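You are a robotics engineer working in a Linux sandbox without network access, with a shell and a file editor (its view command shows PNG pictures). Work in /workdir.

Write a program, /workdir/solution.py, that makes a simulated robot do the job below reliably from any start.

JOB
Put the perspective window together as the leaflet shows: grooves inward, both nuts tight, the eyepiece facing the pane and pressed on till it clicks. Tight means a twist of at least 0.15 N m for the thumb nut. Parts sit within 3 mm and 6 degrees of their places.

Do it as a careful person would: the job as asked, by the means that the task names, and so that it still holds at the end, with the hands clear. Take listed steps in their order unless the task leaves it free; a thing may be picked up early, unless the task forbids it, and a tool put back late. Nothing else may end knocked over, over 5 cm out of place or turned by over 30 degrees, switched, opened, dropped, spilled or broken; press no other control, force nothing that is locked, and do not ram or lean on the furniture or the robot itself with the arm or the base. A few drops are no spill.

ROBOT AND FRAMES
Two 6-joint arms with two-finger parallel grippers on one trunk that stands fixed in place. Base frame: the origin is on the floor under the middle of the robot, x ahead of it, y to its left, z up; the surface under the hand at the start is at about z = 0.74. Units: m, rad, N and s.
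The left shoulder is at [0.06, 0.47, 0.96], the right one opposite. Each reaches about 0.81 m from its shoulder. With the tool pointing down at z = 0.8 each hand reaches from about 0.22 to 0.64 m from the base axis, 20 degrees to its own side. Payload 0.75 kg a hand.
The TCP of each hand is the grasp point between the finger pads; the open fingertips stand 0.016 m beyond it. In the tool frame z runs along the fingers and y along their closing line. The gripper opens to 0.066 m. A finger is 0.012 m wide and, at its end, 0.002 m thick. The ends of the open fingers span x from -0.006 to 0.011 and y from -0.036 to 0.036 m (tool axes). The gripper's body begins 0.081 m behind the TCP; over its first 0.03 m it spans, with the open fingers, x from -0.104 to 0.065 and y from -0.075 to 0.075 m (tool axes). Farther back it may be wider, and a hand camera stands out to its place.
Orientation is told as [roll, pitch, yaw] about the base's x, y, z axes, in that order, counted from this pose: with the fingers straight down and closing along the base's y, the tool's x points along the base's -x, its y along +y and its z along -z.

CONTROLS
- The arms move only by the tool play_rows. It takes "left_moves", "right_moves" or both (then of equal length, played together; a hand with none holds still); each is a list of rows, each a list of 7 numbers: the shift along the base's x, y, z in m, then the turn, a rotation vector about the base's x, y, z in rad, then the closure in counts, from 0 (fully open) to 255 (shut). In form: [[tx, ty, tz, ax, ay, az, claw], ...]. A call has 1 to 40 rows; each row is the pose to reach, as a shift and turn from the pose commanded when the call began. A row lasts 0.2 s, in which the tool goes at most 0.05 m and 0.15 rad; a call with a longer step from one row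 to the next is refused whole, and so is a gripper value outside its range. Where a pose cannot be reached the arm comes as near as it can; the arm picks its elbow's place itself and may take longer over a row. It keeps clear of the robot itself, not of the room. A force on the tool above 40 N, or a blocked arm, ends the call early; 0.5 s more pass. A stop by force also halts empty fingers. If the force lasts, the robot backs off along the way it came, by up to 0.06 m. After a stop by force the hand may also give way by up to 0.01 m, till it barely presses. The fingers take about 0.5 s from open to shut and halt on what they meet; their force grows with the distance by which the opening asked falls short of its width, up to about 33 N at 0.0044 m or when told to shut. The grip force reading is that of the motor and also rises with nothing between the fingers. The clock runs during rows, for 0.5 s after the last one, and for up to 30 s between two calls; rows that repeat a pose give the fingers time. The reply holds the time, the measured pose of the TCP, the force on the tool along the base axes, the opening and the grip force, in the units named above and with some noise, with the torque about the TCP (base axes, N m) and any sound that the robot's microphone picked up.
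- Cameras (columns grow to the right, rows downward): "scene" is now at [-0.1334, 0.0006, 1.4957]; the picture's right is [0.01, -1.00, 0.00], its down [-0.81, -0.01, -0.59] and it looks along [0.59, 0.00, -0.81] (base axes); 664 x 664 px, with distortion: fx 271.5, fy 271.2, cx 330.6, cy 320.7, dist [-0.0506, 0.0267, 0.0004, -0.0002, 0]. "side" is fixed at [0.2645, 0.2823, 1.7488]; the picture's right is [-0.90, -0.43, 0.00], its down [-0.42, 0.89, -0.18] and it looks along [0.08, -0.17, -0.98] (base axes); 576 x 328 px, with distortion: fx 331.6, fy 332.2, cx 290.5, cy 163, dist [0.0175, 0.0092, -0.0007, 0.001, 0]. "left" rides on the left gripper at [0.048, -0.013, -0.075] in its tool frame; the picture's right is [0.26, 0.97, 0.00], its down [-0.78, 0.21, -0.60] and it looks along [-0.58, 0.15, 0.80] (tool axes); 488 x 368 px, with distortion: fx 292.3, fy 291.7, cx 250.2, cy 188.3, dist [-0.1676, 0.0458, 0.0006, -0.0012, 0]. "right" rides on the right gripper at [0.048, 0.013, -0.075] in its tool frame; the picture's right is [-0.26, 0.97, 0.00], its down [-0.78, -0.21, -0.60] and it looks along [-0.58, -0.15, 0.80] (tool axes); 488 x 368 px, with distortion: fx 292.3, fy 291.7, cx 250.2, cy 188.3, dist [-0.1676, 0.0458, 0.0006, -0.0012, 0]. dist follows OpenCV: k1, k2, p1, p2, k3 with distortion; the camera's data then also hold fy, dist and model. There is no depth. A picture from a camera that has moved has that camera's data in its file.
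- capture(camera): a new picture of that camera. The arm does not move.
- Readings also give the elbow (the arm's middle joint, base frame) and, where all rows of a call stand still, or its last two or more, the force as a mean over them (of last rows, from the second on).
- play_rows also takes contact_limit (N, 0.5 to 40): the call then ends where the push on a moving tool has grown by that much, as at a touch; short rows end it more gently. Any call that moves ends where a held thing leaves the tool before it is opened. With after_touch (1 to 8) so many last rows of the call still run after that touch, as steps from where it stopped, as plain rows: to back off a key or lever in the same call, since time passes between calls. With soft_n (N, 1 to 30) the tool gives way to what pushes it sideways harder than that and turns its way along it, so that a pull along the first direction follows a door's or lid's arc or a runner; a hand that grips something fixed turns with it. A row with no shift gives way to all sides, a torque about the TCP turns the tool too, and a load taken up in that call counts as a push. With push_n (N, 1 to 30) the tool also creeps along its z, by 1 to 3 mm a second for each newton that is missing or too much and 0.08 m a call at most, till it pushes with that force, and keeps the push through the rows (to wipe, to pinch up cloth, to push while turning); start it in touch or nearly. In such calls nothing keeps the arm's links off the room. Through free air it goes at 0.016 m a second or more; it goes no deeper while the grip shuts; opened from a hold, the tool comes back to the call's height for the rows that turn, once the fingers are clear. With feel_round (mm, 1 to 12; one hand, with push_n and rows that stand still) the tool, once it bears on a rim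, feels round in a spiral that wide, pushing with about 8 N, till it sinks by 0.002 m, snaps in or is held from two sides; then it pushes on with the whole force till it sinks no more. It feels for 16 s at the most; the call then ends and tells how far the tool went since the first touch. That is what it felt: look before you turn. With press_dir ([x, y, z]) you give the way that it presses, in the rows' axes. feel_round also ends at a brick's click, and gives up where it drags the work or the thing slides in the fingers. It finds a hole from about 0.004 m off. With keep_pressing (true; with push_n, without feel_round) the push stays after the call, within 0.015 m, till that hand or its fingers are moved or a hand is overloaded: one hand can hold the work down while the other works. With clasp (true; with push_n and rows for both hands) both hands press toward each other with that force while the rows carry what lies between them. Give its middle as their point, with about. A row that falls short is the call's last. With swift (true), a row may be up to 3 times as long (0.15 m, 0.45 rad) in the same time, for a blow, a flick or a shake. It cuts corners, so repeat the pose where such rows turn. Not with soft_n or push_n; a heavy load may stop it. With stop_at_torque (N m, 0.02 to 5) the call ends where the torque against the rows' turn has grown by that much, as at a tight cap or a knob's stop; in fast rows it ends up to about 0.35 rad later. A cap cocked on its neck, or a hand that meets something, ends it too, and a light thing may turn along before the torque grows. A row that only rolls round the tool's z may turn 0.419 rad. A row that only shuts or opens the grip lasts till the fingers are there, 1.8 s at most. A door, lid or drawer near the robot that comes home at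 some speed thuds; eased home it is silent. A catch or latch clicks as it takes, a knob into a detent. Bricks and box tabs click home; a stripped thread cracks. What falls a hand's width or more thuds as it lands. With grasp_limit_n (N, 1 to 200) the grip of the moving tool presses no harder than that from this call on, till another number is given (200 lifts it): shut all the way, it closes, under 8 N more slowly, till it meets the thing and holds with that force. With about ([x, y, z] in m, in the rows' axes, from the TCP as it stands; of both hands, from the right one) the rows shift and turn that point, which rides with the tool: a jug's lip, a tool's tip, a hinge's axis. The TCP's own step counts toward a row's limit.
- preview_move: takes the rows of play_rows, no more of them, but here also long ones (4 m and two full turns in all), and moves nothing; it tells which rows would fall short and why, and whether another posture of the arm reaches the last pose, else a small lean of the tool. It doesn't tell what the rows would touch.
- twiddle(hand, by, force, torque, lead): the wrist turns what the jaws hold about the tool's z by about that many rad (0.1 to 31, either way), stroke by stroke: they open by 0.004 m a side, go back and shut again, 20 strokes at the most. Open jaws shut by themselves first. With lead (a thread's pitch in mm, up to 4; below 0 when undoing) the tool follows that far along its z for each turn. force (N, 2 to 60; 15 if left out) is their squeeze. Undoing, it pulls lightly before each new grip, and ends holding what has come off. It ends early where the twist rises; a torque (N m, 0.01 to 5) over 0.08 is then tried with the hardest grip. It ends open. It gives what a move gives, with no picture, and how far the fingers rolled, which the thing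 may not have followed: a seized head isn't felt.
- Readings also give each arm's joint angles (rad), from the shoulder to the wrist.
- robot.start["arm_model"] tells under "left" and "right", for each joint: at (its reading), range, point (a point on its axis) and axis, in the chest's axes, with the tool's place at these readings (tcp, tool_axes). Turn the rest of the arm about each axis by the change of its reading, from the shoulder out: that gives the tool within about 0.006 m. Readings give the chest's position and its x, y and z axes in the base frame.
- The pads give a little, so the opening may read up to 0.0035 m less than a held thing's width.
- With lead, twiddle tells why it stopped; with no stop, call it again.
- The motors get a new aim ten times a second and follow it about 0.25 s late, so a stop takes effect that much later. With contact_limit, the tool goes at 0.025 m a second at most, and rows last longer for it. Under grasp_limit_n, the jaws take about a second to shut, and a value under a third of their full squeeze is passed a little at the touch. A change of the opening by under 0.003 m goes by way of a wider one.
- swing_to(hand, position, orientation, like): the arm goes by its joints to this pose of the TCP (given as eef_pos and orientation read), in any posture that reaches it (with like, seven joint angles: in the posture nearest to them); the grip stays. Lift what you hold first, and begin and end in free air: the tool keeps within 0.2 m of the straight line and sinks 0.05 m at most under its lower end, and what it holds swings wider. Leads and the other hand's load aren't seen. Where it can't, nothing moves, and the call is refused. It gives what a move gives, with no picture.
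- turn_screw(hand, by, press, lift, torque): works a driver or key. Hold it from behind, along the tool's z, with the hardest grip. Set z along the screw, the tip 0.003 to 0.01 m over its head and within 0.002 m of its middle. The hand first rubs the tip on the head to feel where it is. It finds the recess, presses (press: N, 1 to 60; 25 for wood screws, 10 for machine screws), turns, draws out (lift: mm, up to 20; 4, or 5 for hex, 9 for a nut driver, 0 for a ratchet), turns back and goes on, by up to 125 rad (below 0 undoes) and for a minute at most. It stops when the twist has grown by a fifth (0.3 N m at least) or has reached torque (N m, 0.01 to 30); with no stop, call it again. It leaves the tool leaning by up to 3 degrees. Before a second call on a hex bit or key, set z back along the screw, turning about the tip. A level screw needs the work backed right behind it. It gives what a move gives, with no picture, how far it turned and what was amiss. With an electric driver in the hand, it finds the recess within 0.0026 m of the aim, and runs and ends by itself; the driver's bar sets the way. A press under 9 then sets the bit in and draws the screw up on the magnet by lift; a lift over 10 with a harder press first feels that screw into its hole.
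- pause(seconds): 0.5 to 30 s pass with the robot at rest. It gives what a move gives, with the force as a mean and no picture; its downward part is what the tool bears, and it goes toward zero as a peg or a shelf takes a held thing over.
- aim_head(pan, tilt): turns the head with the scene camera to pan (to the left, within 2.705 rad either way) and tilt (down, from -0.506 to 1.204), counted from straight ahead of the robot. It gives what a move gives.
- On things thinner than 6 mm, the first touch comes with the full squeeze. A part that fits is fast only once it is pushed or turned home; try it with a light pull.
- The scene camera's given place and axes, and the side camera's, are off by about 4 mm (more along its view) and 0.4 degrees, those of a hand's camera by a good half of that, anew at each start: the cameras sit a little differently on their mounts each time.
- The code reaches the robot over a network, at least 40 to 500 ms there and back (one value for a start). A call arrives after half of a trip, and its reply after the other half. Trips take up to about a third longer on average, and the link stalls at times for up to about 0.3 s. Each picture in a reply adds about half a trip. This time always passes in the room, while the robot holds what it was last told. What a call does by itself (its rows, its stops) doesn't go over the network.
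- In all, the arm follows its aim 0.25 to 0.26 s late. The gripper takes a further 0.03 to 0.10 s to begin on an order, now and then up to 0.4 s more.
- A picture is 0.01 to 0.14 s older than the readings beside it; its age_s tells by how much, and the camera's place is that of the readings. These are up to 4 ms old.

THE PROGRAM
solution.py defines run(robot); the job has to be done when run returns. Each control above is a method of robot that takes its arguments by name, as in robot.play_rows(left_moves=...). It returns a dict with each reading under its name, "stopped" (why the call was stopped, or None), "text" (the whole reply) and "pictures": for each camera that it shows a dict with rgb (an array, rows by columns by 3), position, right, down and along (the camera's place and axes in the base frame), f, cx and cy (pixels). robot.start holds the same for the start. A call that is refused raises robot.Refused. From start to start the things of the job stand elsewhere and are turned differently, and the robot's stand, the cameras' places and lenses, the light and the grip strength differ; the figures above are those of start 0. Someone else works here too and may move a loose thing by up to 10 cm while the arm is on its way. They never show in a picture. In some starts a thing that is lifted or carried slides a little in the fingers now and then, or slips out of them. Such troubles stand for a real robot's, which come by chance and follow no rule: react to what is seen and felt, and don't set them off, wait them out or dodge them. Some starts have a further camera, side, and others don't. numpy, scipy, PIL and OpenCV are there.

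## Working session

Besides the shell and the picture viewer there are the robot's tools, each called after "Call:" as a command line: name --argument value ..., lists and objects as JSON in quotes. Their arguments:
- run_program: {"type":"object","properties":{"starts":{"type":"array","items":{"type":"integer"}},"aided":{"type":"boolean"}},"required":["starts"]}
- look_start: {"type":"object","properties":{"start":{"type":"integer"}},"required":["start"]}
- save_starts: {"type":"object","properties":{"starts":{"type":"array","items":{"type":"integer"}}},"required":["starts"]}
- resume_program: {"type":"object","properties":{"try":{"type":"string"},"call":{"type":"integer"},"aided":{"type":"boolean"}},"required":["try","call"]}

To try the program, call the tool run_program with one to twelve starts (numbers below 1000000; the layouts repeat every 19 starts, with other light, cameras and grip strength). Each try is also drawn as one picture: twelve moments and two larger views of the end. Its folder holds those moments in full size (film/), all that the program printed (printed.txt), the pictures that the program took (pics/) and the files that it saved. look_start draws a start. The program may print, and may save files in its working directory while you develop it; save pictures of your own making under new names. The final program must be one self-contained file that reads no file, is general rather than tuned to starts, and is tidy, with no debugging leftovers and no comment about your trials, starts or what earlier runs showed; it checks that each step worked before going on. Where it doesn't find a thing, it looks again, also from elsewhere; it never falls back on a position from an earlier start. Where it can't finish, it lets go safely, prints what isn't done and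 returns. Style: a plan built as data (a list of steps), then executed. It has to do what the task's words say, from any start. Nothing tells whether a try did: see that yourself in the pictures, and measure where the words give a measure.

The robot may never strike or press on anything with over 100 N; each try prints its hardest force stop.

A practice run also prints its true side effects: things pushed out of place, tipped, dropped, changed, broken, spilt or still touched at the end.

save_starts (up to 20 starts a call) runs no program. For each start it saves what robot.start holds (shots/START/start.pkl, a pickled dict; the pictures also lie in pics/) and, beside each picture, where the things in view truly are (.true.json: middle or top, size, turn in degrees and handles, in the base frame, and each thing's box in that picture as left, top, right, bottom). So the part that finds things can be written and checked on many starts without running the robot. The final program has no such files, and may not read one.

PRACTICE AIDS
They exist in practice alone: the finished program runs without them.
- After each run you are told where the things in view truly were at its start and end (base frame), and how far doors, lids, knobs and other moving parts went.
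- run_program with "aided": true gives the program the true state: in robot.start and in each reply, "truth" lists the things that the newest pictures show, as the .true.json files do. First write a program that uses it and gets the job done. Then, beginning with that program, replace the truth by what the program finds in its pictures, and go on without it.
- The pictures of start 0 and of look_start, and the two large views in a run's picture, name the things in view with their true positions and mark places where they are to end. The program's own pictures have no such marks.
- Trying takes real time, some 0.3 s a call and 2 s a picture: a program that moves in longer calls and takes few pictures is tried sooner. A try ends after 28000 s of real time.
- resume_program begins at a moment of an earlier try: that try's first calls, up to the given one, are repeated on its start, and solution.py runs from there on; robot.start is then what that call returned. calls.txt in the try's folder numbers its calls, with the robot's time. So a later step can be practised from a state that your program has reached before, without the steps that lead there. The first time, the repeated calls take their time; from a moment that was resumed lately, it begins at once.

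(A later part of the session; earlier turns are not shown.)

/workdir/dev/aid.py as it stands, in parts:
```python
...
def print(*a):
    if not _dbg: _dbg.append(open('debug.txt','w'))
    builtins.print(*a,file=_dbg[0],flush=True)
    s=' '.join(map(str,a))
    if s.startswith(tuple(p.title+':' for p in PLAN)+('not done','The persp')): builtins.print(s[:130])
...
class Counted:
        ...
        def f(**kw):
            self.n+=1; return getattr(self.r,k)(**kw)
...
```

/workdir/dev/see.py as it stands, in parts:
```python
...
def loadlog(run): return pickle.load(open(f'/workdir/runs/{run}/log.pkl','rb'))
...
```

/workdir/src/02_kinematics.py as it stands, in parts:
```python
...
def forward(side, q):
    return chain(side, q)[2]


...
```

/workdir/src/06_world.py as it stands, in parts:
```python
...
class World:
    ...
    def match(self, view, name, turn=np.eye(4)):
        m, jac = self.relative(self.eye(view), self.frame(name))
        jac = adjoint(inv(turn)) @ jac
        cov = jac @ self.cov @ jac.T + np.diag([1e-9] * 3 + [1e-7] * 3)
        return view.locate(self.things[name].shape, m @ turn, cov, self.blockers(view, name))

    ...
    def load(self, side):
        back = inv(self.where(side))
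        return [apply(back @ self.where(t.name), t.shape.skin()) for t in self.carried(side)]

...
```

```bash
cd /workdir && python - <<'P'
import pickle,numpy as np,re,glob
from dev.see import *
np.set_printoptions(precision=1,suppress=True,linewidth=220)
L=loadlog('036_start119')
for i,e in enumerate(L):
    if 630<e['t']<735:
        s=e['before']; print(i,e['t'],e['cam'],[(t['name'][:7],t['centre'],t['tilt']) for t in e['truth'] if t['name'] in ('thumb nut','grooved upright','top rail') and t['centre'][2]>.8 and t['centre'][0]<.37],s['x'][:6]*1000,{n:(round(f['fit'],2),round(f['surprise'])) for n,f in e['res'].items() if n in('base','rail','nut 1')})
C=pickle.load(open('runs/036_start119/calls.pkl','rb'))
for c in C:
    r=c['r']; t=float(re.match(r't: ([\d.]+)',r['text'])[1])
    if 628<t<702: print(t,c['c'],[k for k in c['kw'] if 'moves' in k],forward('left',c['rd']['left'])[:3,3]*1000,np.round(c['rd']['left'],2).tolist(),r['left_width'],r['left_force'],r['left_torque'],r.get('heard'),bool(r['stopped']))
P
```

```text
68 633.6 right [('grooved', [0.295, 0.046, 0.825], 0), ('top rai', [0.357, 0.089, 0.887], 0), ('thumb n', [0.293, 0.044, 0.905], 0)] [-6.5  1.7 -1.5 21.1 21.9 14.5] {'base': (0.8, 0), 'rail': (0.68, 1), 'nut 1': (0.82, 1)}
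69 642.0 left [('grooved', [0.295, 0.046, 0.825], 0), ('top rai', [0.357, 0.089, 0.887], 0), ('thumb n', [0.293, 0.044, 0.905], 0)] [-6.5  1.6 -1.3 21.1 21.8 14.5] {'base': (0.95, 2), 'nut 1': (0.62, 3), 'rail': (0.54, 0)}
70 642.0 right [('grooved', [0.295, 0.046, 0.825], 0), ('top rai', [0.357, 0.089, 0.887], 0), ('thumb n', [0.293, 0.044, 0.905], 0)] [-6.7  1.1 -1.2 21.2 22.4 13.5] {'base': (0.81, 0), 'rail': (0.67, 0), 'nut 1': (0.44, 1)}
71 661.3 left [('grooved', [0.302, 0.034, 0.84], 7), ('top rai', [0.363, 0.091, 0.895], 6), ('thumb n', [0.303, 0.041, 0.919], 7)] [-6.7  1.1 -1.2 21.1 22.4 13.6] {'base': (0.92, 0), 'nut 1': (0.23, 30), 'rail': (0.06, 0)}
72 661.3 right [('grooved', [0.302, 0.034, 0.84], 7), ('top rai', [0.363, 0.091, 0.895], 6), ('thumb n', [0.303, 0.041, 0.919], 7)] [-6.7  1.  -1.3 21.1 22.5 13.4] {'base': (0.75, 1), 'rail': (0.23, 1), 'nut 1': (0.33, 3)}
73 699.3 right [('grooved', [0.3, 0.028, 0.84], 6), ('top rai', [0.364, 0.082, 0.895], 5), ('thumb n', [0.304, 0.032, 0.919], 6)] [-6.8  0.9 -1.2 21.  22.6 13.7] {'base': (0.62, 0), 'rail': (0.23, 0), 'nut 1': (0.29, 8)}
74 709.2 right [('grooved', [0.3, 0.028, 0.84], 6), ('top rai', [0.364, 0.082, 0.895], 5), ('thumb n', [0.304, 0.032, 0.919], 6)] [-6.8  0.9 -1.2 21.  22.6 13.6] {'base': (0.53, 0), 'rail': (0.24, 0), 'nut 1': (0.2, 4)}
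75 713.7 right [('grooved', [0.3, 0.028, 0.84], 6), ('top rai', [0.364, 0.082, 0.895], 5), ('thumb n', [0.304, 0.032, 0.919], 6)] [-6.7  0.9 -1.2 21.1 22.6 13.5] {'base': (0.73, 0), 'rail': (0.29, 6), 'nut 1': (0.21, 14)}
76 727.6 left [('grooved', [0.3, 0.028, 0.84], 6), ('top rai', [0.364, 0.082, 0.895], 5), ('thumb n', [0.304, 0.032, 0.919], 6)] [-6.8  1.  -1.3 21.  22.6 13.7] {'base': (0.71, 1), 'rail': (0.2, 1), 'nut 1': (0.25, 5)}
77 732.0 left [('grooved', [0.3, 0.028, 0.84], 6), ('top rai', [0.364, 0.082, 0.895], 5), ('thumb n', [0.304, 0.032, 0.919], 6)] [-7.   0.7 -0.7 20.8 21.5 13.7] {'base': (0.78, 0), 'rail': (0.25, 1), 'nut 1': (0.18, 6)}
628.9 play_rows ['left_moves'] [289.5  41.  920.5] [-1.08, 0.47, 1.38, -0.0, 1.25, -0.44] 0.0231 [-1.9, 1.7, 6.1] [0.19, 0.04, 0.12] None False
630.6 play_rows ['left_moves'] [289.2  40.9 918. ] [-1.08, 0.47, 1.38, -0.0, 1.25, -0.44] 0.0488 [-1.6, 1.1, 3.3] [0.01, -0.05, 0.07] None False
633.6 play_rows ['left_moves'] [288.7  41.5 955.1] [-1.08, 0.44, 1.3, -0.01, 1.36, -0.44] 0.0488 [0.7, -2.9, -3.9] [-0.09, -0.07, 0.09] None False
642.0 play_rows ['left_moves'] [289.2  40.7 938. ] [-1.07, 0.46, 1.33, -0.02, 1.32, -2.76] 0.0488 [1.9, -2.8, 1.5] [0.07, 0.01, -0.01] None False
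646.5 play_rows ['left_moves'] [289.7  40.3 915.4] [-1.07, 0.49, 1.36, -0.02, 1.27, -2.76] 0.0488 [1.0, -3.3, 3.2] [0.11, 0.0, 0.07] None False
648.2 play_rows ['left_moves'] [289.4  41.8 914.7] [-1.07, 0.49, 1.36, -0.02, 1.28, -2.76] 0.0238 [-3.9, 5.1, 2.3] [-0.13, -0.16, 0.11] None False
650.2 play_rows ['left_moves'] [289.7  41.4 910.6] [-1.07, 0.49, 1.36, -0.02, 1.27, -2.76] 0.0228 [0.8, -1.9, 12.3] [0.02, 0.08, 0.02] None False
652.0 play_rows ['left_moves'] [289.8  41.8 908.3] [-1.07, 0.5, 1.36, -0.03, 1.27, -2.44] 0.0215 [2.3, -3.8, 1.0] [0.09, 0.0, -0.14] None True
653.2 swing_to [] [289.9  41.7 908.3] [-1.07, 0.5, 1.36, -0.02, 1.27, -2.45] 0.0215 [-2.2, 4.0, 0.3] [-0.11, -0.12, 0.04] None False
654.9 play_rows ['left_moves'] [285.5  39.4 909. ] [-1.08, 0.5, 1.36, -0.03, 1.27, -2.44] 0.0492 [-2.6, 2.7, -1.1] [-0.04, 0.0, 0.05] None False
657.9 play_rows ['left_moves'] [288.7  41.1 945.8] [-1.07, 0.47, 1.28, -0.03, 1.38, -2.44] 0.0495 [0.9, -0.2, -4.9] [-0.13, -0.01, -0.05] None False
661.3 play_rows ['left_moves'] [289.7  40.8 935. ] [-1.07, 0.47, 1.32, -0.02, 1.33, -2.77] 0.0495 [-0.8, 2.5, -1.1] [-0.09, 0.05, 0.0] None False
665.9 play_rows ['left_moves'] [292.8  38.7 921.4] [-1.07, 0.48, 1.35, -0.02, 1.27, -2.76] 0.0495 [1.2, -5.3, 8.3] [0.11, -0.14, 0.13] None False
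668.6 play_rows ['left_moves'] [292.1  39.7 921.3] [-1.07, 0.48, 1.36, -0.02, 1.27, -2.76] 0.0495 [-0.8, 1.7, 4.8] [-0.15, -0.23, -0.04] None False
669.8 swing_to [] [292.2  39.7 921.6] [-1.07, 0.48, 1.36, -0.02, 1.27, -2.76] 0.0495 [-1.9, 4.7, -1.6] [-0.06, -0.16, 0.03] None False
672.6 play_rows ['left_moves'] [292.1  39.6 921.6] [-1.07, 0.48, 1.36, -0.02, 1.27, -2.76] 0.0495 [0.4, -0.9, 3.4] [-0.02, 0.04, 0.01] None False
675.5 play_rows ['left_moves'] [291.7  39.6 921.4] [-1.07, 0.48, 1.35, -0.02, 1.27, -2.76] 0.0495 [0.5, -0.7, 4.7] [0.08, -0.12, -0.01] None False
681.8 play_rows ['left_moves'] [292.2  39.2 921.8] [-1.07, 0.47, 1.36, -0.02, 1.26, -2.76] 0.0254 [2.7, -4.7, 7.9] [-0.02, 0.09, -0.03] None False
683.8 play_rows ['left_moves'] [292.3  39.2 921.5] [-1.07, 0.48, 1.36, -0.02, 1.26, -2.76] 0.0254 [-2.8, 5.5, 17.9] [-0.23, -0.23, -0.03] None False
693.5 play_rows ['left_moves'] [297.2  43.5 913.4] [-1.06, 0.49, 1.36, -0.02, 1.26, -1.56] 0.0211 [2.0, -4.3, 3.0] [0.15, -0.06, 0.12] None True
694.6 swing_to [] [297.7  43.3 913.4] [-1.05, 0.49, 1.36, -0.02, 1.26, -1.57] 0.0208 [1.6, -3.3, 3.7] [0.11, 0.11, 0.18] None False
696.4 play_rows ['left_moves'] [297.3  43.8 913.2] [-1.05, 0.49, 1.36, -0.02, 1.26, -1.56] 0.0488 [0.7, -0.6, 2.1] [0.0, 0.14, -0.04] None False
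699.3 play_rows ['left_moves'] [295.7  45.7 944.4] [-1.06, 0.47, 1.29, -0.02, 1.37, -1.56] 0.0488 [0.7, -0.1, -4.6] [-0.12, -0.01, -0.1] None False
```

```bash
cd /workdir; wc -l src/*.py; ls runs | tail -20
```

```text
   130 src/01_geometry.py
    68 src/02_kinematics.py
   126 src/03_shape.py
   113 src/04_parts.py
   133 src/05_view.py
   227 src/06_world.py
   191 src/07_arm.py
   115 src/08_search.py
   250 src/09_job.py
   180 src/10_hands.py
   258 src/11_fitting.py
   252 src/12_layout.py
   141 src/13_plan.py
  2184 total
034_start105
034_start108
034_start97
034_start98
035_start108
035_start109
035_start110
035_start111
036_start112
036_start113
036_start114
036_start115
036_start116
036_start117
036_start119
036_start120
036_start122
036_start125
036_start127
036_start128
```

```bash
cd /workdir; cat src/11_fitting.py
```

```text
# ---------------------------------------------------------------- putting in

STROKE = 2.75  # the last joint swings this far to either side
THREAD = 0.006  # a nut takes the thread this far above its seat
HOVER = 0.0045
BACK = 0.004  # the leading corner is set in this far from the wall
SNUG, TIGHT = 0.15, 0.27
SEATED = (0.0006, 0.0006, 0.003, 0.02, 0.02, 0.03)


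class Fitting:
    """Leads a held part into its seat. Poses of the part are given in the seat's frame."""

    def __init__(self, job, name, seat, home, corner):
        self.job, self.world, self.name, self.seat, self.home = job, job.world, name, seat, home
        thing = self.world.things[name]
        self.arm, self.kind, self.how = job.arms[thing.parent], thing.kind, HANDLING[thing.kind]
        self.ends = np.outer((1, -1), (STUD_SPREAD * (thing.kind in ('pane', 'rail')), 0, 0))
        self.force, self.drift, self.clicks = FREE, np.zeros(3), job.clicks
        self.corner, self.way = corner, corner / max(norm(corner), 1e-9)

    @property
    def clicked(self):
        return self.kind == 'eyepiece' and self.job.clicks > self.clicks

    @property
    def frame(self):
        return self.world.where('base') @ self.home

    @property
    def place(self):
        """Where the leading corner is, from where it belongs."""
        return apply(inv(self.frame) @ self.world.where(self.name), self.corner) - self.corner

    @property
    def point(self):
        return apply(inv(self.arm.tool) @ self.world.where(self.name), self.corner)

    def effort(self):
        """How awkward this way in is for the arm."""
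        arm = self.arm
        postures = solve(arm.side, np.array([self.over(0.03), self.over(0), self.tool_at(FREE)]))
        gap = self.world.clearance(arm.side, postures, load=(), other=()).min()
        return (min(strain(postures[1:]).max(), 9) - 30 * min(slack(postures[1:]).min(), 0)
                + 0.15 * abs(postures[0] - arm.joints).max() + 100 * max(0.012 - gap, 0) + 20 * (gap < -0.002))

    def tool_at(self, place, tilt=0.0):
        return self.frame @ pose(place) @ tipped(self.corner, tilt) @ inv(self.world.where(self.name)) @ self.arm.tool

    def over(self, gap):
        return self.tool_at((self.how.entry + gap) * UP - BACK * self.way, self.how.tilt)

    def move(self, place, tilt, force, rows):
        force = self.frame[:3, :3] @ force
        reply = self.arm.work([(self.tool_at(place, tilt), force, rows)], self.point, self.force)
        self.force = force
        print('     at', self.place * 1000, rel(self.job, self.name, self.home)[3:], reply.get('heard', ''))  # dev
        if reply['stopped']:
            raise Trouble('the %s would not go in: %s' % (self.name, reply['stopped']))

    def watch(self):
        """Looks at part and base from both hands, and from elsewhere if they do not show."""
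        job, arm, mate = self.job, self.arm, MATE[self.arm.side]
        keep_hold(job, self.name)
        seen = {**job.look(arm.side), **job.look(mate)}
        for enough in (0.001, 0.001, 0.0013, 0.0017):
            print(brief(seen, self.name, 'base'), self.place * 1000, rel(self.job, self.name, self.home)[3:], self.world.doubt('base', self.name) * 1000)  # dev
            if {self.name, 'base'} <= set(seen) and self.world.doubt('base', self.name)[:3].max() < enough:
                return
            ahead = solve(arm.side, np.array([arm.tool, self.over(0), self.tool_at(FREE)]))
            seen.update(job.inspect(mate, self.name, 'base', other=ahead, afresh=True))
        raise Trouble('the %s and the base are not seen well enough' % self.name)

    def approach(self):
        job, arm = self.job, self.arm
        job.go(arm.side, forward(arm.side, arm.lifted(solve(arm.side, self.over(0)), 0.03)))
        keep_hold(job, self.name)
        job.look(arm.side)
        ahead = solve(arm.side, np.array([arm.tool, self.over(0), self.tool_at(FREE)]))
        if self.name not in job.inspect(MATE[arm.side], self.name, 'base', other=ahead):
            self.watch()

    def hold_at(self, target, point):
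        """Settles a point of the tool at a target, which is worked out anew after each look."""
        for near in (0.0013, 0.0013, 0.002, 0.002, 0.003):
            self.arm.settle(target(), 0.0008, point)
            self.force = FREE
            self.watch()
            if self.arm.miss(target(), point) < near:
                return
        raise Trouble('the %s cannot be held over its place' % self.name)

    def line_up(self):
        self.arm.glide(self.over(HOVER + 0.004))
        self.hold_at(lambda: self.over(HOVER), self.point)

    def drop_in(self):
        """Lowers the part straight. Where it meets the rim it is lifted, and lowered again against its drift."""
        entry = self.how.entry
        for _ in range(5):
            self.move((entry - 0.001) * UP - self.drift, 0, -1.5 * UP, 6)
            self.drift = (self.drift + 0.6 * self.place * (1, 1, 0)).clip(-0.0025, 0.0025)
            for push in (2, 3.5):
                if self.place[2] > entry - 0.0035:
                    self.move((entry - 0.004) * UP, 0, -push * UP, 4)
            if self.place[2] < entry - 0.0028:
                return True
            self.move((entry + HOVER) * UP, 0, FREE, 5)
        return False

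    def tip_in(self):
        """Sets the leading corner in, slides it to the wall and brings the part upright."""
        how, mouth = self.how, self.how.entry * UP
        self.move(mouth - BACK * self.way - 0.001 * UP, how.tilt, -1.5 * UP, 6)
        for push in (0.3, 0.8, 1.2, 1.6, 2.0):
            if self.place[2] < how.entry - 0.003 and self.place @ self.way > -0.001:
                break
            self.move(mouth - 0.003 * UP, how.tilt, push * self.way - 2 * UP, 4)
        if self.place[2] > how.entry - 0.002:
            return False
        aside, depth = self.place * (1, 1, 0), 0.006
        if self.kind == 'pane':
            # The far corner has a groove of its own to find.
            aside, depth = 0.002 * self.way, 2 * how.corner[0] * how.tilt
            far = apply(inv(self.arm.tool) @ self.world.where(self.name), -self.corner)
            self.hold_at(lambda: self.tool_at(aside + mouth - (depth - 0.003) * UP, how.tilt), far)
            self.move(aside + mouth - (depth + 0.005) * UP, how.tilt, -1.5 * UP, 6)
            if not self.is_in():
                return False
            aside, depth = FREE, depth + 0.005
        self.move(aside + mouth - depth * UP, 0, -2 * UP, 10)
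        return True

    def is_in(self):
        self.touched()
        self.watch()
        ends = apply(inv(self.frame) @ self.world.where(self.name), self.ends)
        print('   ends', (ends - self.ends).ravel() * 1000)  # dev
        return ends[:, 2].max() < self.how.entry - 0.002 and norm((ends - self.ends)[:, :2]).max() < 0.006

    def touched(self):
        """The base is light, what stands on it has play, and the pads let the held part tip."""
        world = self.world
        world.loosen('base', (0.002, 0.002, 0, 0, 0, 0.015))
        world.unsettle(self.name, self.arm.tool, (0.0005, 0.0003, 0.0005, 0.015, 0.02, 0.005))
        for name in self.job.fitted.values():
            world.loosen(name, (0.0005, 0.0005, 0, 0.012, 0.012, 0.01))

    def back_off(self):
        self.arm.work([(raised(self.arm.tool, self.how.entry + 0.016 - self.place[2]), FREE, 8)], self.point, self.force)
        self.force = FREE
        self.touched()
        self.job.look(self.arm.side)

    def send_home(self):
        aside = self.place * (1, 1, 0)
        self.move(aside, 0, -2 * UP, 4 + int(self.how.entry / 0.005))
        for push in (self.how.push, 2 * self.how.push):
            self.move(aside, 0, -push * UP, 4)
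            if self.clicked if self.kind == 'eyepiece' else self.place[2] < 0.003:
                return self.move(self.place, 0, -min(push / 2, 3) * UP, 3)
        raise Trouble('the %s does not go home' % self.name)

    def enter(self):
        """Gets the part into the mouth of its seat; a nut slips over its stud as far as the thread."""
        for _ in range(5):
            self.line_up()
            sunk = self.tip_in() if self.how.tilt else self.drop_in()
            if sunk and (self.kind == 'nut' or self.clicked or self.is_in()):
                return
            self.back_off()
        raise Trouble('the %s does not enter' % self.name)

    def put_in(self):
        job, nut = self.job, self.kind == 'nut'
        self.approach()
        self.enter()
        if not nut:
            self.send_home()
        self.touched()
        home = raised(self.home, THREAD * nut)
        self.world.put(self.name, 'base', home, SEATED)
        if nut or self.clicked:
            # It is fast now, and must not be pulled at again whatever the pictures show.
            job.fitted[self.seat] = self.name
        self.arm.grip(claw_for(self.how.gape))
        self.arm.rise(hover_height(self.kind))
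        check_seat(job, self.name, home, MATE[self.arm.side], 0.004 if nut else 0.002)
        job.fitted[self.seat] = self.name


def check_seat(job, name, seat, side, proud):
    """Makes sure with the hands' cameras that a part sits in its place, or at most so much above it."""
    world, faults = job.world, 0
    for glance in range(5):
        world.put(name, 'base', seat, SEATED)
        if glance:
            job.park(MATE[side])
        seen = job.inspect(side, name, 'base', afresh=glance > 1) if glance else job.look(side)
        off = between(world.where('base') @ seat, world.where(name))
        print('   sits', brief(seen, name, 'base'), off * 1000, world.doubt('base', name) * 1000)  # dev
        if name in seen and world.doubt('base', name)[2] < 0.001:
            if norm(off[:2]) < 0.0025 and off[2] < proud and norm(off[3:]) < 0.08:
                return world.constrain('base', name, seat, (0.0004, 0.0004, 0.0004, 0.02, 0.02, 0.02))
            faults += 1
        if faults == 2:
            break
        side = MATE[side] if glance == 2 else side
    raise Trouble('the %s does not sit in its place' % name)


def tighten(job, seat):
    """Turns a nut down stroke by stroke. The hand presses on it meanwhile, so that the base cannot turn along."""
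    world, name, place = job.world, job.fitted[seat], SEATS[seat][1]
    side = min(SIDES, key=lambda side: turning_costs(seat, side, world.where('base')))
    arm, gape = job.arms[side], claw_for(HANDLING['nut'].gape)

    def wound_back():
        q = solve(side, pose(apply(world.where('base') @ place, 0.023 * UP), FINGERS_DOWN))
        return forward(side, np.r_[q[:5], -STROKE])

    def come_down():
        world.put(name, 'base', raised(place, THREAD / 2), SEATED)
        job.go(side, raised(wound_back(), 0.02), gape)
        seen = {**job.look(side), **job.look(MATE[side])}
        if 'base' not in seen and 'base' not in job.inspect(MATE[side], 'base', side, afresh=True):
            raise Trouble('the base is not recognised from above')
        arm.glide(raised(wound_back(), 0.002))

    def stroke(angle, step, torque):
        """Tells whether the twist has risen by that torque; if so the hand is drawn back."""
        if norm(wound_back()[:3, 3] - arm.tool[:3, 3]) > 0.002:
            arm.settle(wound_back(), 0.0015, tries=3)
        arm.grip(255, grasp_limit_n=200)
        if not holding(arm, 'nut'):
            raise Trouble('the fingers did not close on the %s' % name)
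        arm.work([(arm.tool, -12 * UP, 4)])
        reply = arm.roll(angle, step, stop_at_torque=torque)
        print('     stroke', torque, (arm.tool[:3, 3] - wound_back()[:3, 3]) * 1000, arm.joints[5], reply[side + '_torque'], reply[side + '_force'], reply.get('heard', ''))  # dev
        if not reply['stopped']:
            arm.relax()
            arm.grip(claw_for(0.038))
            arm.roll(-STROKE)
            return False
        arm.grip(gape)
        arm.rise(hover_height('nut'))
        world.loosen('base', (0.004, 0.004, 0, 0, 0, 0.05))
        if 'torque' not in reply['stopped']:
            raise Trouble('the hand was stopped at the %s' % name)
        return True

    come_down()
    for _ in range(14):
        if stroke(STROKE, 0.15, SNUG):
            come_down()
            if stroke(1.3 - STROKE, 0.05, TIGHT):
                return check_seat(job, name, place, MATE[side], 0.0013)
    raise Trouble('the %s does not get tight' % name)
```

```bash
cd /workdir; cat src/10_hands.py src/07_arm.py
```

```text
# ---------------------------------------------------------------- taking hold

LEANS = np.arange(-0.9, 0.91, 0.15)


@dataclass
class Handling:
    """How a kind of part is held and put in."""
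    height: float  # where it is pinched, above its foot
    depth: float  # and how far beyond the TCP
    widths: tuple  # its width between the fingers, from each side from which it can be pinched
    turns: int  # in how many turns it fits its seat
    lift: float  # how deep it stands in its holder
    entry: float  # how far above its seat it first touches
    corner: tuple = (0.0, 0.0)  # the corner of its foot that goes in first
    tilt: float = 0.0  # by how much that corner is tipped down
    push: float = 3.0  # the force that sends it home

    @property
    def gape(self):
        return max(self.widths) + 0.024

    @property
    def corners(self):
        return np.unique([(a * self.corner[0], b * self.corner[1], 0.0) for a in (1, -1) for b in (1, -1)], axis=0)

    def holds(self):
        """Tool poses in the part's frame."""
        return np.array([pose((0, 0, self.height), tool_axes(yaw, lean)) @ pose((0, 0, -self.depth))
                         for yaw in yaw_of(turned(len(self.widths))) for lean in LEANS])


HANDLING = {'upright': Handling(0.108, 0.002, (0.020,) * 4, 1, 0.014, TENON, (0.0065, 0.0065), 0.16, 10),
            'pane': Handling(0.09, 0.004, (0.004,) * 2, 2, 0.020, 0.120, (0.0725, 0), 0.06),
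            'rail': Handling(0.005, 0.006, (0.020,) * 2, 2, 0.0, 0.021),
            'nut': Handling(0.0115, 0.009, (0.025,) * 10, 10, 0.0, 0.011),
            'post': Handling(0.036, 0.005, (0.016,) * 4, 4, 0.0, TENON, (0.005, 0.005), 0.2, 10),
            'eyepiece': Handling(0.029, 0.008, (0.006, 0.028) * 2, 2, 0.0, 0.010, push=8)}
SEATS = {'first upright': ('upright', flat(-MORTISE_X, MORTISE_Y, BASE_TOP - TENON)),
         'second upright': ('upright', flat(MORTISE_X, MORTISE_Y, BASE_TOP - TENON, np.pi)),
         'pane': ('pane', flat(0, MORTISE_Y, BASE_TOP)),
         'rail': ('rail', flat(0, MORTISE_Y, BASE_TOP - TENON + UPRIGHT_TOP)),
         'first nut': ('nut', flat(STUD_X - MORTISE_X, MORTISE_Y, BASE_TOP - TENON + UPRIGHT_TOP + RAIL_THICK)),
         'second nut': ('nut', flat(MORTISE_X - STUD_X, MORTISE_Y, BASE_TOP - TENON + UPRIGHT_TOP + RAIL_THICK)),
         'post': ('post', flat(0, SIGHT_Y, BASE_TOP - TENON)),
         'eyepiece': ('eyepiece', flat(0, SIGHT_Y, BASE_TOP - TENON + POST_TOP))}
PORTABLE = ('nut', 'post', 'eyepiece')


def claw_for(width):
    return int(np.clip(255 * (1 - width / OPEN), 0, 255))


def hover_height(kind):
    """How far above its hold the hand is clear of the part."""
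    return np.max(SHAPES[kind].boxes, (0, 1))[2] - HANDLING[kind].height + 0.035


def hand_gaps(tools, width, obstacles):
    """For each tool pose, the least gap between the hand and the table or an obstacle."""
    balls = hand_balls(width)
    centres = apply_each(tools, balls[:, :3])
    gaps = centres[..., 2] - TABLE
    for shape, m in obstacles:
        near = norm(tools[..., :3, 3] - m[:3, 3]) < np.abs(shape.boxes).max() * 1.8 + 0.2
        gaps[near] = np.minimum(gaps[near], shape.distance(apply(inv(m), centres[near])))
    return (gaps - balls[:, 3]).min(-1)


def reach_costs(side, tools, heights):
    return np.max([strain(solve(side, raised(tools, h))) for h in heights], 0)


def standing_costs(kind, side, places, obstacles):
    """The cost of each hold (last axis) for taking up or setting down a part at each place."""
    how = HANDLING[kind]
    tools = places[..., None, :, :] @ how.holds
    costs = 0.5 * reach_costs(side, tools, (0, hover_height(kind))) + 0.7 * (1 + tools[..., 2, 2])
    costs += 30 * np.repeat(np.subtract(how.widths, min(how.widths)), len(LEANS))
    some = np.isfinite(costs)
    gaps = np.min([hand_gaps(raised(tools[some], h), how.gape, obstacles) for h in (0, 0.025)], 0)
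    costs[some] += np.where(gaps > -0.001, 0, np.inf)
    return costs


def tipped(corner, tilt):
    """The turn about a corner of a part's foot that makes it the lowest one."""
    return pose(corner, rot(np.cross(UP, corner) / max(norm(corner), 1e-9) * tilt)) @ pose(-corner)


@functools.cache
def crowding(seat):
    """For each turn and hold, a cost for how near the hand comes to what has been built by then."""
    (kind, place), home = SEATS[seat], flat(0, 0, TABLE)
    how, built = HANDLING[kind], [('base', np.eye(4)), *list(SEATS.values())[:list(SEATS).index(seat)]]

    def gaps(part, heights):
        tools = (home @ place @ turned(how.turns) @ part)[:, None] @ how.holds
        return np.min([hand_gaps(raised(tools, h), how.gape, [(SHAPES[k], home @ m) for k, m in built]) for h in heights], 0)

    way_in = how.entry + np.array([0, 0.02, 0.04])
    least = np.minimum(gaps(np.eye(4), [0, *way_in]), np.max([gaps(tipped(c, how.tilt), way_in) for c in how.corners], 0))
    return np.where(least > -0.001, 40 * (min(least.max(), 0.012) - least).clip(0), np.inf)


def seating_costs(seat, side, bases):
    """The cost of each turn and hold (last two axes) for putting a part in, with the base at each pose."""
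    kind, place = SEATS[seat]
    how = HANDLING[kind]
    tools = (place @ turned(how.turns))[:, None] @ how.holds
    lean = 1 + tools[..., 2, 2]
    costs, usable = np.zeros(bases.shape[:-2] + lean.shape) + lean + crowding(seat), np.isfinite(crowding(seat))
    costs[..., usable] += reach_costs(side, bases[..., None, :, :] @ tools[usable], (0, how.entry + 0.015))
    return costs


def turning_costs(seat, side, bases):
    """The cost of turning a nut on its stud, for which the hand has to stand upright over it."""
    return reach_costs(side, bases @ pose(SEATS[seat][1][:3, 3] + 0.02 * UP, FINGERS_DOWN), (0, 0.023))


def loose_parts(job, kind):
    return [t.name for t in job.world.known() if t.kind == kind and t.name not in job.fitted.values()]


def pick(job, name, side, hold):
    world, arm, thing = job.world, job.arms[side], job.world.things[name]
    how, before, rest = HANDLING[thing.kind], world.where(name), thing.parent
    job.go(side, raised(before @ hold, hover_height(thing.kind)), claw_for(how.gape))
    seen = job.look(side, name if rest is None else None)
    if name not in seen and rest not in seen:
        raise Trouble('the %s is not recognised from above' % name)
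    if norm(between(before, world.where(name))[3:]) > 0.3:
        raise Trouble('the %s is turned otherwise than it seemed' % name)
    arm.glide(raised(world.where(name) @ hold, 0.002))
    arm.settle(world.where(name) @ hold, 0.0012)
    arm.grip(255, grasp_limit_n=200)
    if not holding(arm, thing.kind):
        raise Trouble('the fingers did not close on the %s' % name)
    world.unsettle(name, arm.tool, (0.0007, 0.002, 0.0005, 0.02, 0.01, 0.03))
    world.hand_over(name, side)
    # Flat pads put a part midway between them and square to them.
    world.fuse(lambda: world.relative(world.frame(name), world.frame(side)), hold,
               np.diag(1 / np.square([1, 0.0005, 1, 0.01, 10, 10 if thing.kind == 'nut' else 0.01])))
    if rest:
        world.loosen(world.root(rest), (0.002, 0.002, 0, 0, 0, 0.02))
    arm.rise(0.025 + (how.entry if rest == 'base' else how.lift))
    job.look(side)
    keep_hold(job, name)


def holding(arm, kind):
    return any(abs(arm.width - width + 0.001) < min(0.003, width / 2) for width in HANDLING[kind].widths)


def keep_hold(job, name):
    thing = job.world.things[name]
    if not holding(job.arms[thing.parent], thing.kind):
        job.world.lose(name)
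        raise Trouble('the %s has slipped out of the fingers' % name)


def set_down(job, name, place):
    world, thing = job.world, job.world.things[name]
    arm, how = job.arms[thing.parent], HANDLING[thing.kind]

    def tool_at(height):
        return raised(place, height) @ inv(world.where(name)) @ arm.tool

    job.go(arm.side, tool_at(0.025))
    keep_hold(job, name)
    job.look(arm.side)
    arm.work([(tool_at(0.004), FREE, 4), (tool_at(-0.001), -1.5 * UP, 5)])
    arm.grip(claw_for(how.gape))
    m = world.where(name)
    world.put(name, None, flat(*m[:2, 3], TABLE, yaw_of(m)), (0.002, 0.002, 0.0002, 0.002, 0.002, 0.05))
    arm.rise(hover_height(thing.kind))


# ---------------------------------------------------------------- moving

STICTION = np.array([0.0055, 0.014, 0.006, 0.003, 0.004, 0.007])
STIFFNESS = np.array([45.0, 210.0, 225.0, 14.0, 40.0, 12.0])
DITHER = (0, -1.5, 1.25, -1.0, 0.75, -0.5, 0.25, 0, 0)  # the first and widest swing goes upward
FREE = np.zeros(3)


class Arm:
    """Drives one arm to true poses, against the sag, give and friction of its joints."""

    def __init__(self, job, side):
        self.job, self.side, self.world = job, side, job.world
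        self.claw, self.aim, self.trim = 0, None, np.zeros(6)
        self.adrift = True  # the pose last commanded is known only roughly

    @property
    def joints(self):
        return self.world.readings[self.side] + self.world.offsets(self.side)

    @property
    def tool(self):
        return self.world.where(self.side)

    @property
    def width(self):
        return self.world.widths[self.side]

    def sag(self, q):
        elbow, wrist, tool, _ = chain(self.side, q)
        levers = np.diff([SHOULDER[self.side], elbow, wrist, tool[:3, 3]], axis=0) @ [np.cos(q[0]), np.sin(q[0]), 0]
        return np.array([0, levers @ [0.055, 0.027, 0.015], levers @ [0, 0.036, 0.015], 0, levers[2] * 0.015, 0])

    def aim_for(self, q):
        return q - self.world.offsets(self.side) - self.sag(q) + self.trim

    def give(self, q, force, point):
        """How far the joints must be led for a point of the tool to push with a force."""
        lever = apply(forward(self.side, q), point)
        return joint_twists(self.side, q).T @ np.r_[force, np.cross(lever, force)] / STIFFNESS

    def relax(self):
        """Commands the pose in which the arm is, so that the command is known and nothing is pushed."""
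        job, self.aim = self.job, self.aim_for(self.joints)
        m = forward(self.side, self.aim)
        angles = Rotation.from_matrix(m[:3, :3] @ FINGERS_DOWN).as_euler('xyz')
        try:
            job.call('swing_to', hand=self.side, position=m[:3, 3].tolist(), orientation=angles.tolist(),
                     like=list(job.reply[self.side + '_joint angles']))
            self.adrift = False
        except job.robot.Refused:
            self.adrift = True

    def rows(self, aims):
        start, self.aim, turn, rows = forward(self.side, self.aim), aims[-1], np.zeros(3), []
        for m in forward(self.side, np.array(aims)):
            short = rotvec(m[:3, :3] @ start[:3, :3].T)
            turn = min(short, short * (1 - 2 * np.pi / max(norm(short), 1e-9)), key=lambda v: norm(v - turn))
            rows.append([*map(float, m[:3, 3] - start[:3, 3]), *map(float, turn), self.claw])
        return rows

    def roll(self, angle, step=0.4, **options):
        """Turns the last joint alone to an angle."""
        end = np.r_[self.aim[:5], angle]
        aims = np.linspace(self.aim, end, int(abs(angle - self.aim[5]) / step) + 2)[1:]
        reply = self.job.call('play_rows', **{self.side + '_moves': self.rows([*aims, end])}, **options)
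        if reply['stopped']:
            self.relax()
        return reply

    def play(self, aims, claw=None, **options):
        """Plays the aims as rows, one for each, or more where the step is too long for one."""
        self.claw = self.claw if claw is None else claw
        postures, last = [], self.aim
        for aim in aims:
            tools = forward(self.side, np.linspace(last, aim, 9))
            shift, turn = norm(np.diff(tools[:, :3, 3], axis=0)), norm(np.diff(tools[:, :3, :3], axis=0).reshape(8, 9))
            count = int(8 * max(shift.max() / 0.044, turn.max() / np.sqrt(2) / 0.135)) + 1
            postures += list(np.linspace(last, aim, count + 1)[1:])
            last = aim
        for first in range(0, len(postures), 40):
            reply = self.job.call('play_rows', **{self.side + '_moves': self.rows(postures[first:first + 40])}, **options)
            if reply['stopped'] or abs(self.aim_for(self.joints) - self.aim).max() > 0.25:
                self.relax()
                break
        return reply

    def lead(self, legs, point=(0, 0, 0), force=FREE):
        """Aims for legs of (tool pose, force, rows): each joint is led by its friction and by what the force takes."""
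        last, q = self.tool, self.joints
        ahead, aims = self.aim - self.aim_for(q) - self.give(q, force, point), []
        for target, push, count in legs:
            for share in np.arange(1, count + 1) / count:
                before, q = q, solve(self.side, blend(last, target, share))
                if slack(q) < -0.12:
                    raise Trouble('a move is out of reach')
                ahead = np.clip(ahead + 4 * (q - before), -STICTION, STICTION)
                aims.append(self.aim_for(q) + ahead + self.give(q, force + (push - force) * share, point))
            last, force = target, push
        return aims

    def work(self, legs, point=(0, 0, 0), force=FREE, **options):
        aims = self.lead(legs, point, force)
        return self.play(aims + aims[-1:], **options)

    def glide(self, target, step=0.01, **options):
        way = between(self.tool, target)
        return self.work([(target, FREE, int(max(norm(way[:3]), 0.2 * norm(way[3:])) / step) + 2)], **options)

    def rise(self, height):
        return self.glide(raised(self.tool, height), 0.005)

    def miss(self, target, point):
        """How far a point of the tool is from where it should be; its height counts for less."""
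        return norm((apply(self.tool, point) - apply(target, point)) * (1, 1, 0.6))

    def settle(self, target, within=0.001, point=(0, 0, 0), tries=5):
        """Shakes the friction out of the joints, and corrects till the point of the tool is where it should be."""
        q = solve(self.side, target)
        for attempt in range(tries):
            self.play([self.aim_for(q) + k * STICTION for k in DITHER])
            miss = self.miss(target, point)
            if miss < within * (1 + attempt / tries):
                break
            if miss > 0.01:
                self.relax()
                raise Trouble('the %s hand is held up' % self.side)
            if miss > 0.003 and attempt == 0:
                self.relax()
                continue
            trim = (self.trim + 0.4 * (q - self.joints)).clip(-0.04, 0.04)
            self.trim = trim / max(1, norm(between(target, forward(self.side, q + trim))[:3]) / 0.007)

    def lifted(self, q, height):
        """A posture with the tool higher up, drawn in toward the shoulder as far as reach asks."""
        tool = raised(forward(self.side, q), height)
        inward = np.array([-np.cos(q[0]), -np.sin(q[0]), 0])
        options = solve(self.side, np.array([pose(inward * d) @ tool for d in np.arange(0, 0.2, 0.01)]))
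        return options[np.argmax(slack(options) > 0)]

    def route(self, goal, width=None, detours=100, slope=0.2):
        """Postures that lead to the goal without touching anything, with any load kept over the table; or None."""
        world, start = self.world, self.joints
        load, obstacles = world.load(self.side), world.obstacles()
        ends = forward(self.side, [start, goal])[:, :3, 3]
        room = world.clearance(self.side, [start, goal], width, load, obstacles)

        def free(a, b):
            postures = np.linspace(a, b, int(abs(a - b) @ [0.55, 0.55, 0.4, 0.25, 0.25, 0.1] / 0.02) + 2)
            places = forward(self.side, postures)[:, :3, 3]
            if load and inset(self.job.table, places).min() < min(0.04, inset(self.job.table, ends).min() - 0.01):
                return False
            need = np.minimum((room - 0.004 + slope * cdist(places, ends)).min(1), 0.04 if load else 0.025)
            return slack(b) > -0.1 and (world.clearance(self.side, postures, width, load, obstacles) > need).all()

        if free(start, goal):
            return [goal]
        heights = (0.03, 0.06, 0.1, 0.15, 0.2)
        outs = [start] + [q for q in (self.lifted(start, h) for h in heights) if free(start, q)]
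        ins = [goal] + [q for q in (self.lifted(goal, h) for h in heights) if free(goal, q)]
        for i, j in sorted(itertools.product(range(len(outs)), range(len(ins))), key=sum)[1:]:
            if free(outs[i], ins[j]):
                return [outs[i], ins[j], goal]
        rng = np.random.default_rng(0)
        for _ in range(detours):
            a, b = outs[rng.integers(len(outs))], ins[rng.integers(len(ins))]
            via = a + (b - a) * rng.random(6) + rng.normal((0, -0.45, 0.1, 0, 0, 0), (0.2, 0.3, 0.3, 0.1, 0.3, 0.3))
            via = via.clip(JOINT_LOW, JOINT_HIGH)
            if free(a, via) and free(via, b):
                return [a, via, b, goal]
        return None

    def travel(self, target, claw=0, tail=DITHER):
        """Goes to a pose by a free way. An empty hand opens wide, unless it is told otherwise."""
        goal, claw = solve(self.side, target), 255 if self.world.carried(self.side) else claw
        width = max(self.width, OPEN * (1 - claw / 255))
        route = slack(goal) > -0.05 and (self.route(goal, width) or self.route(goal, width, slope=0.04))
        if not route:
            raise Trouble('no free way for the %s arm' % self.side)
        self.trim *= 0.5
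        aims = [self.aim_for(q) for q in route]
        reply = self.play(aims + [aims[-1] + k * STICTION for k in tail], claw)
        if reply['stopped']:
            raise Trouble('the %s arm was stopped: %s' % (self.side, reply['stopped']))
        if self.adrift:
            self.relax()

    def grip(self, claw, **options):
        return self.play([self.aim] * 3, claw, **options)
```

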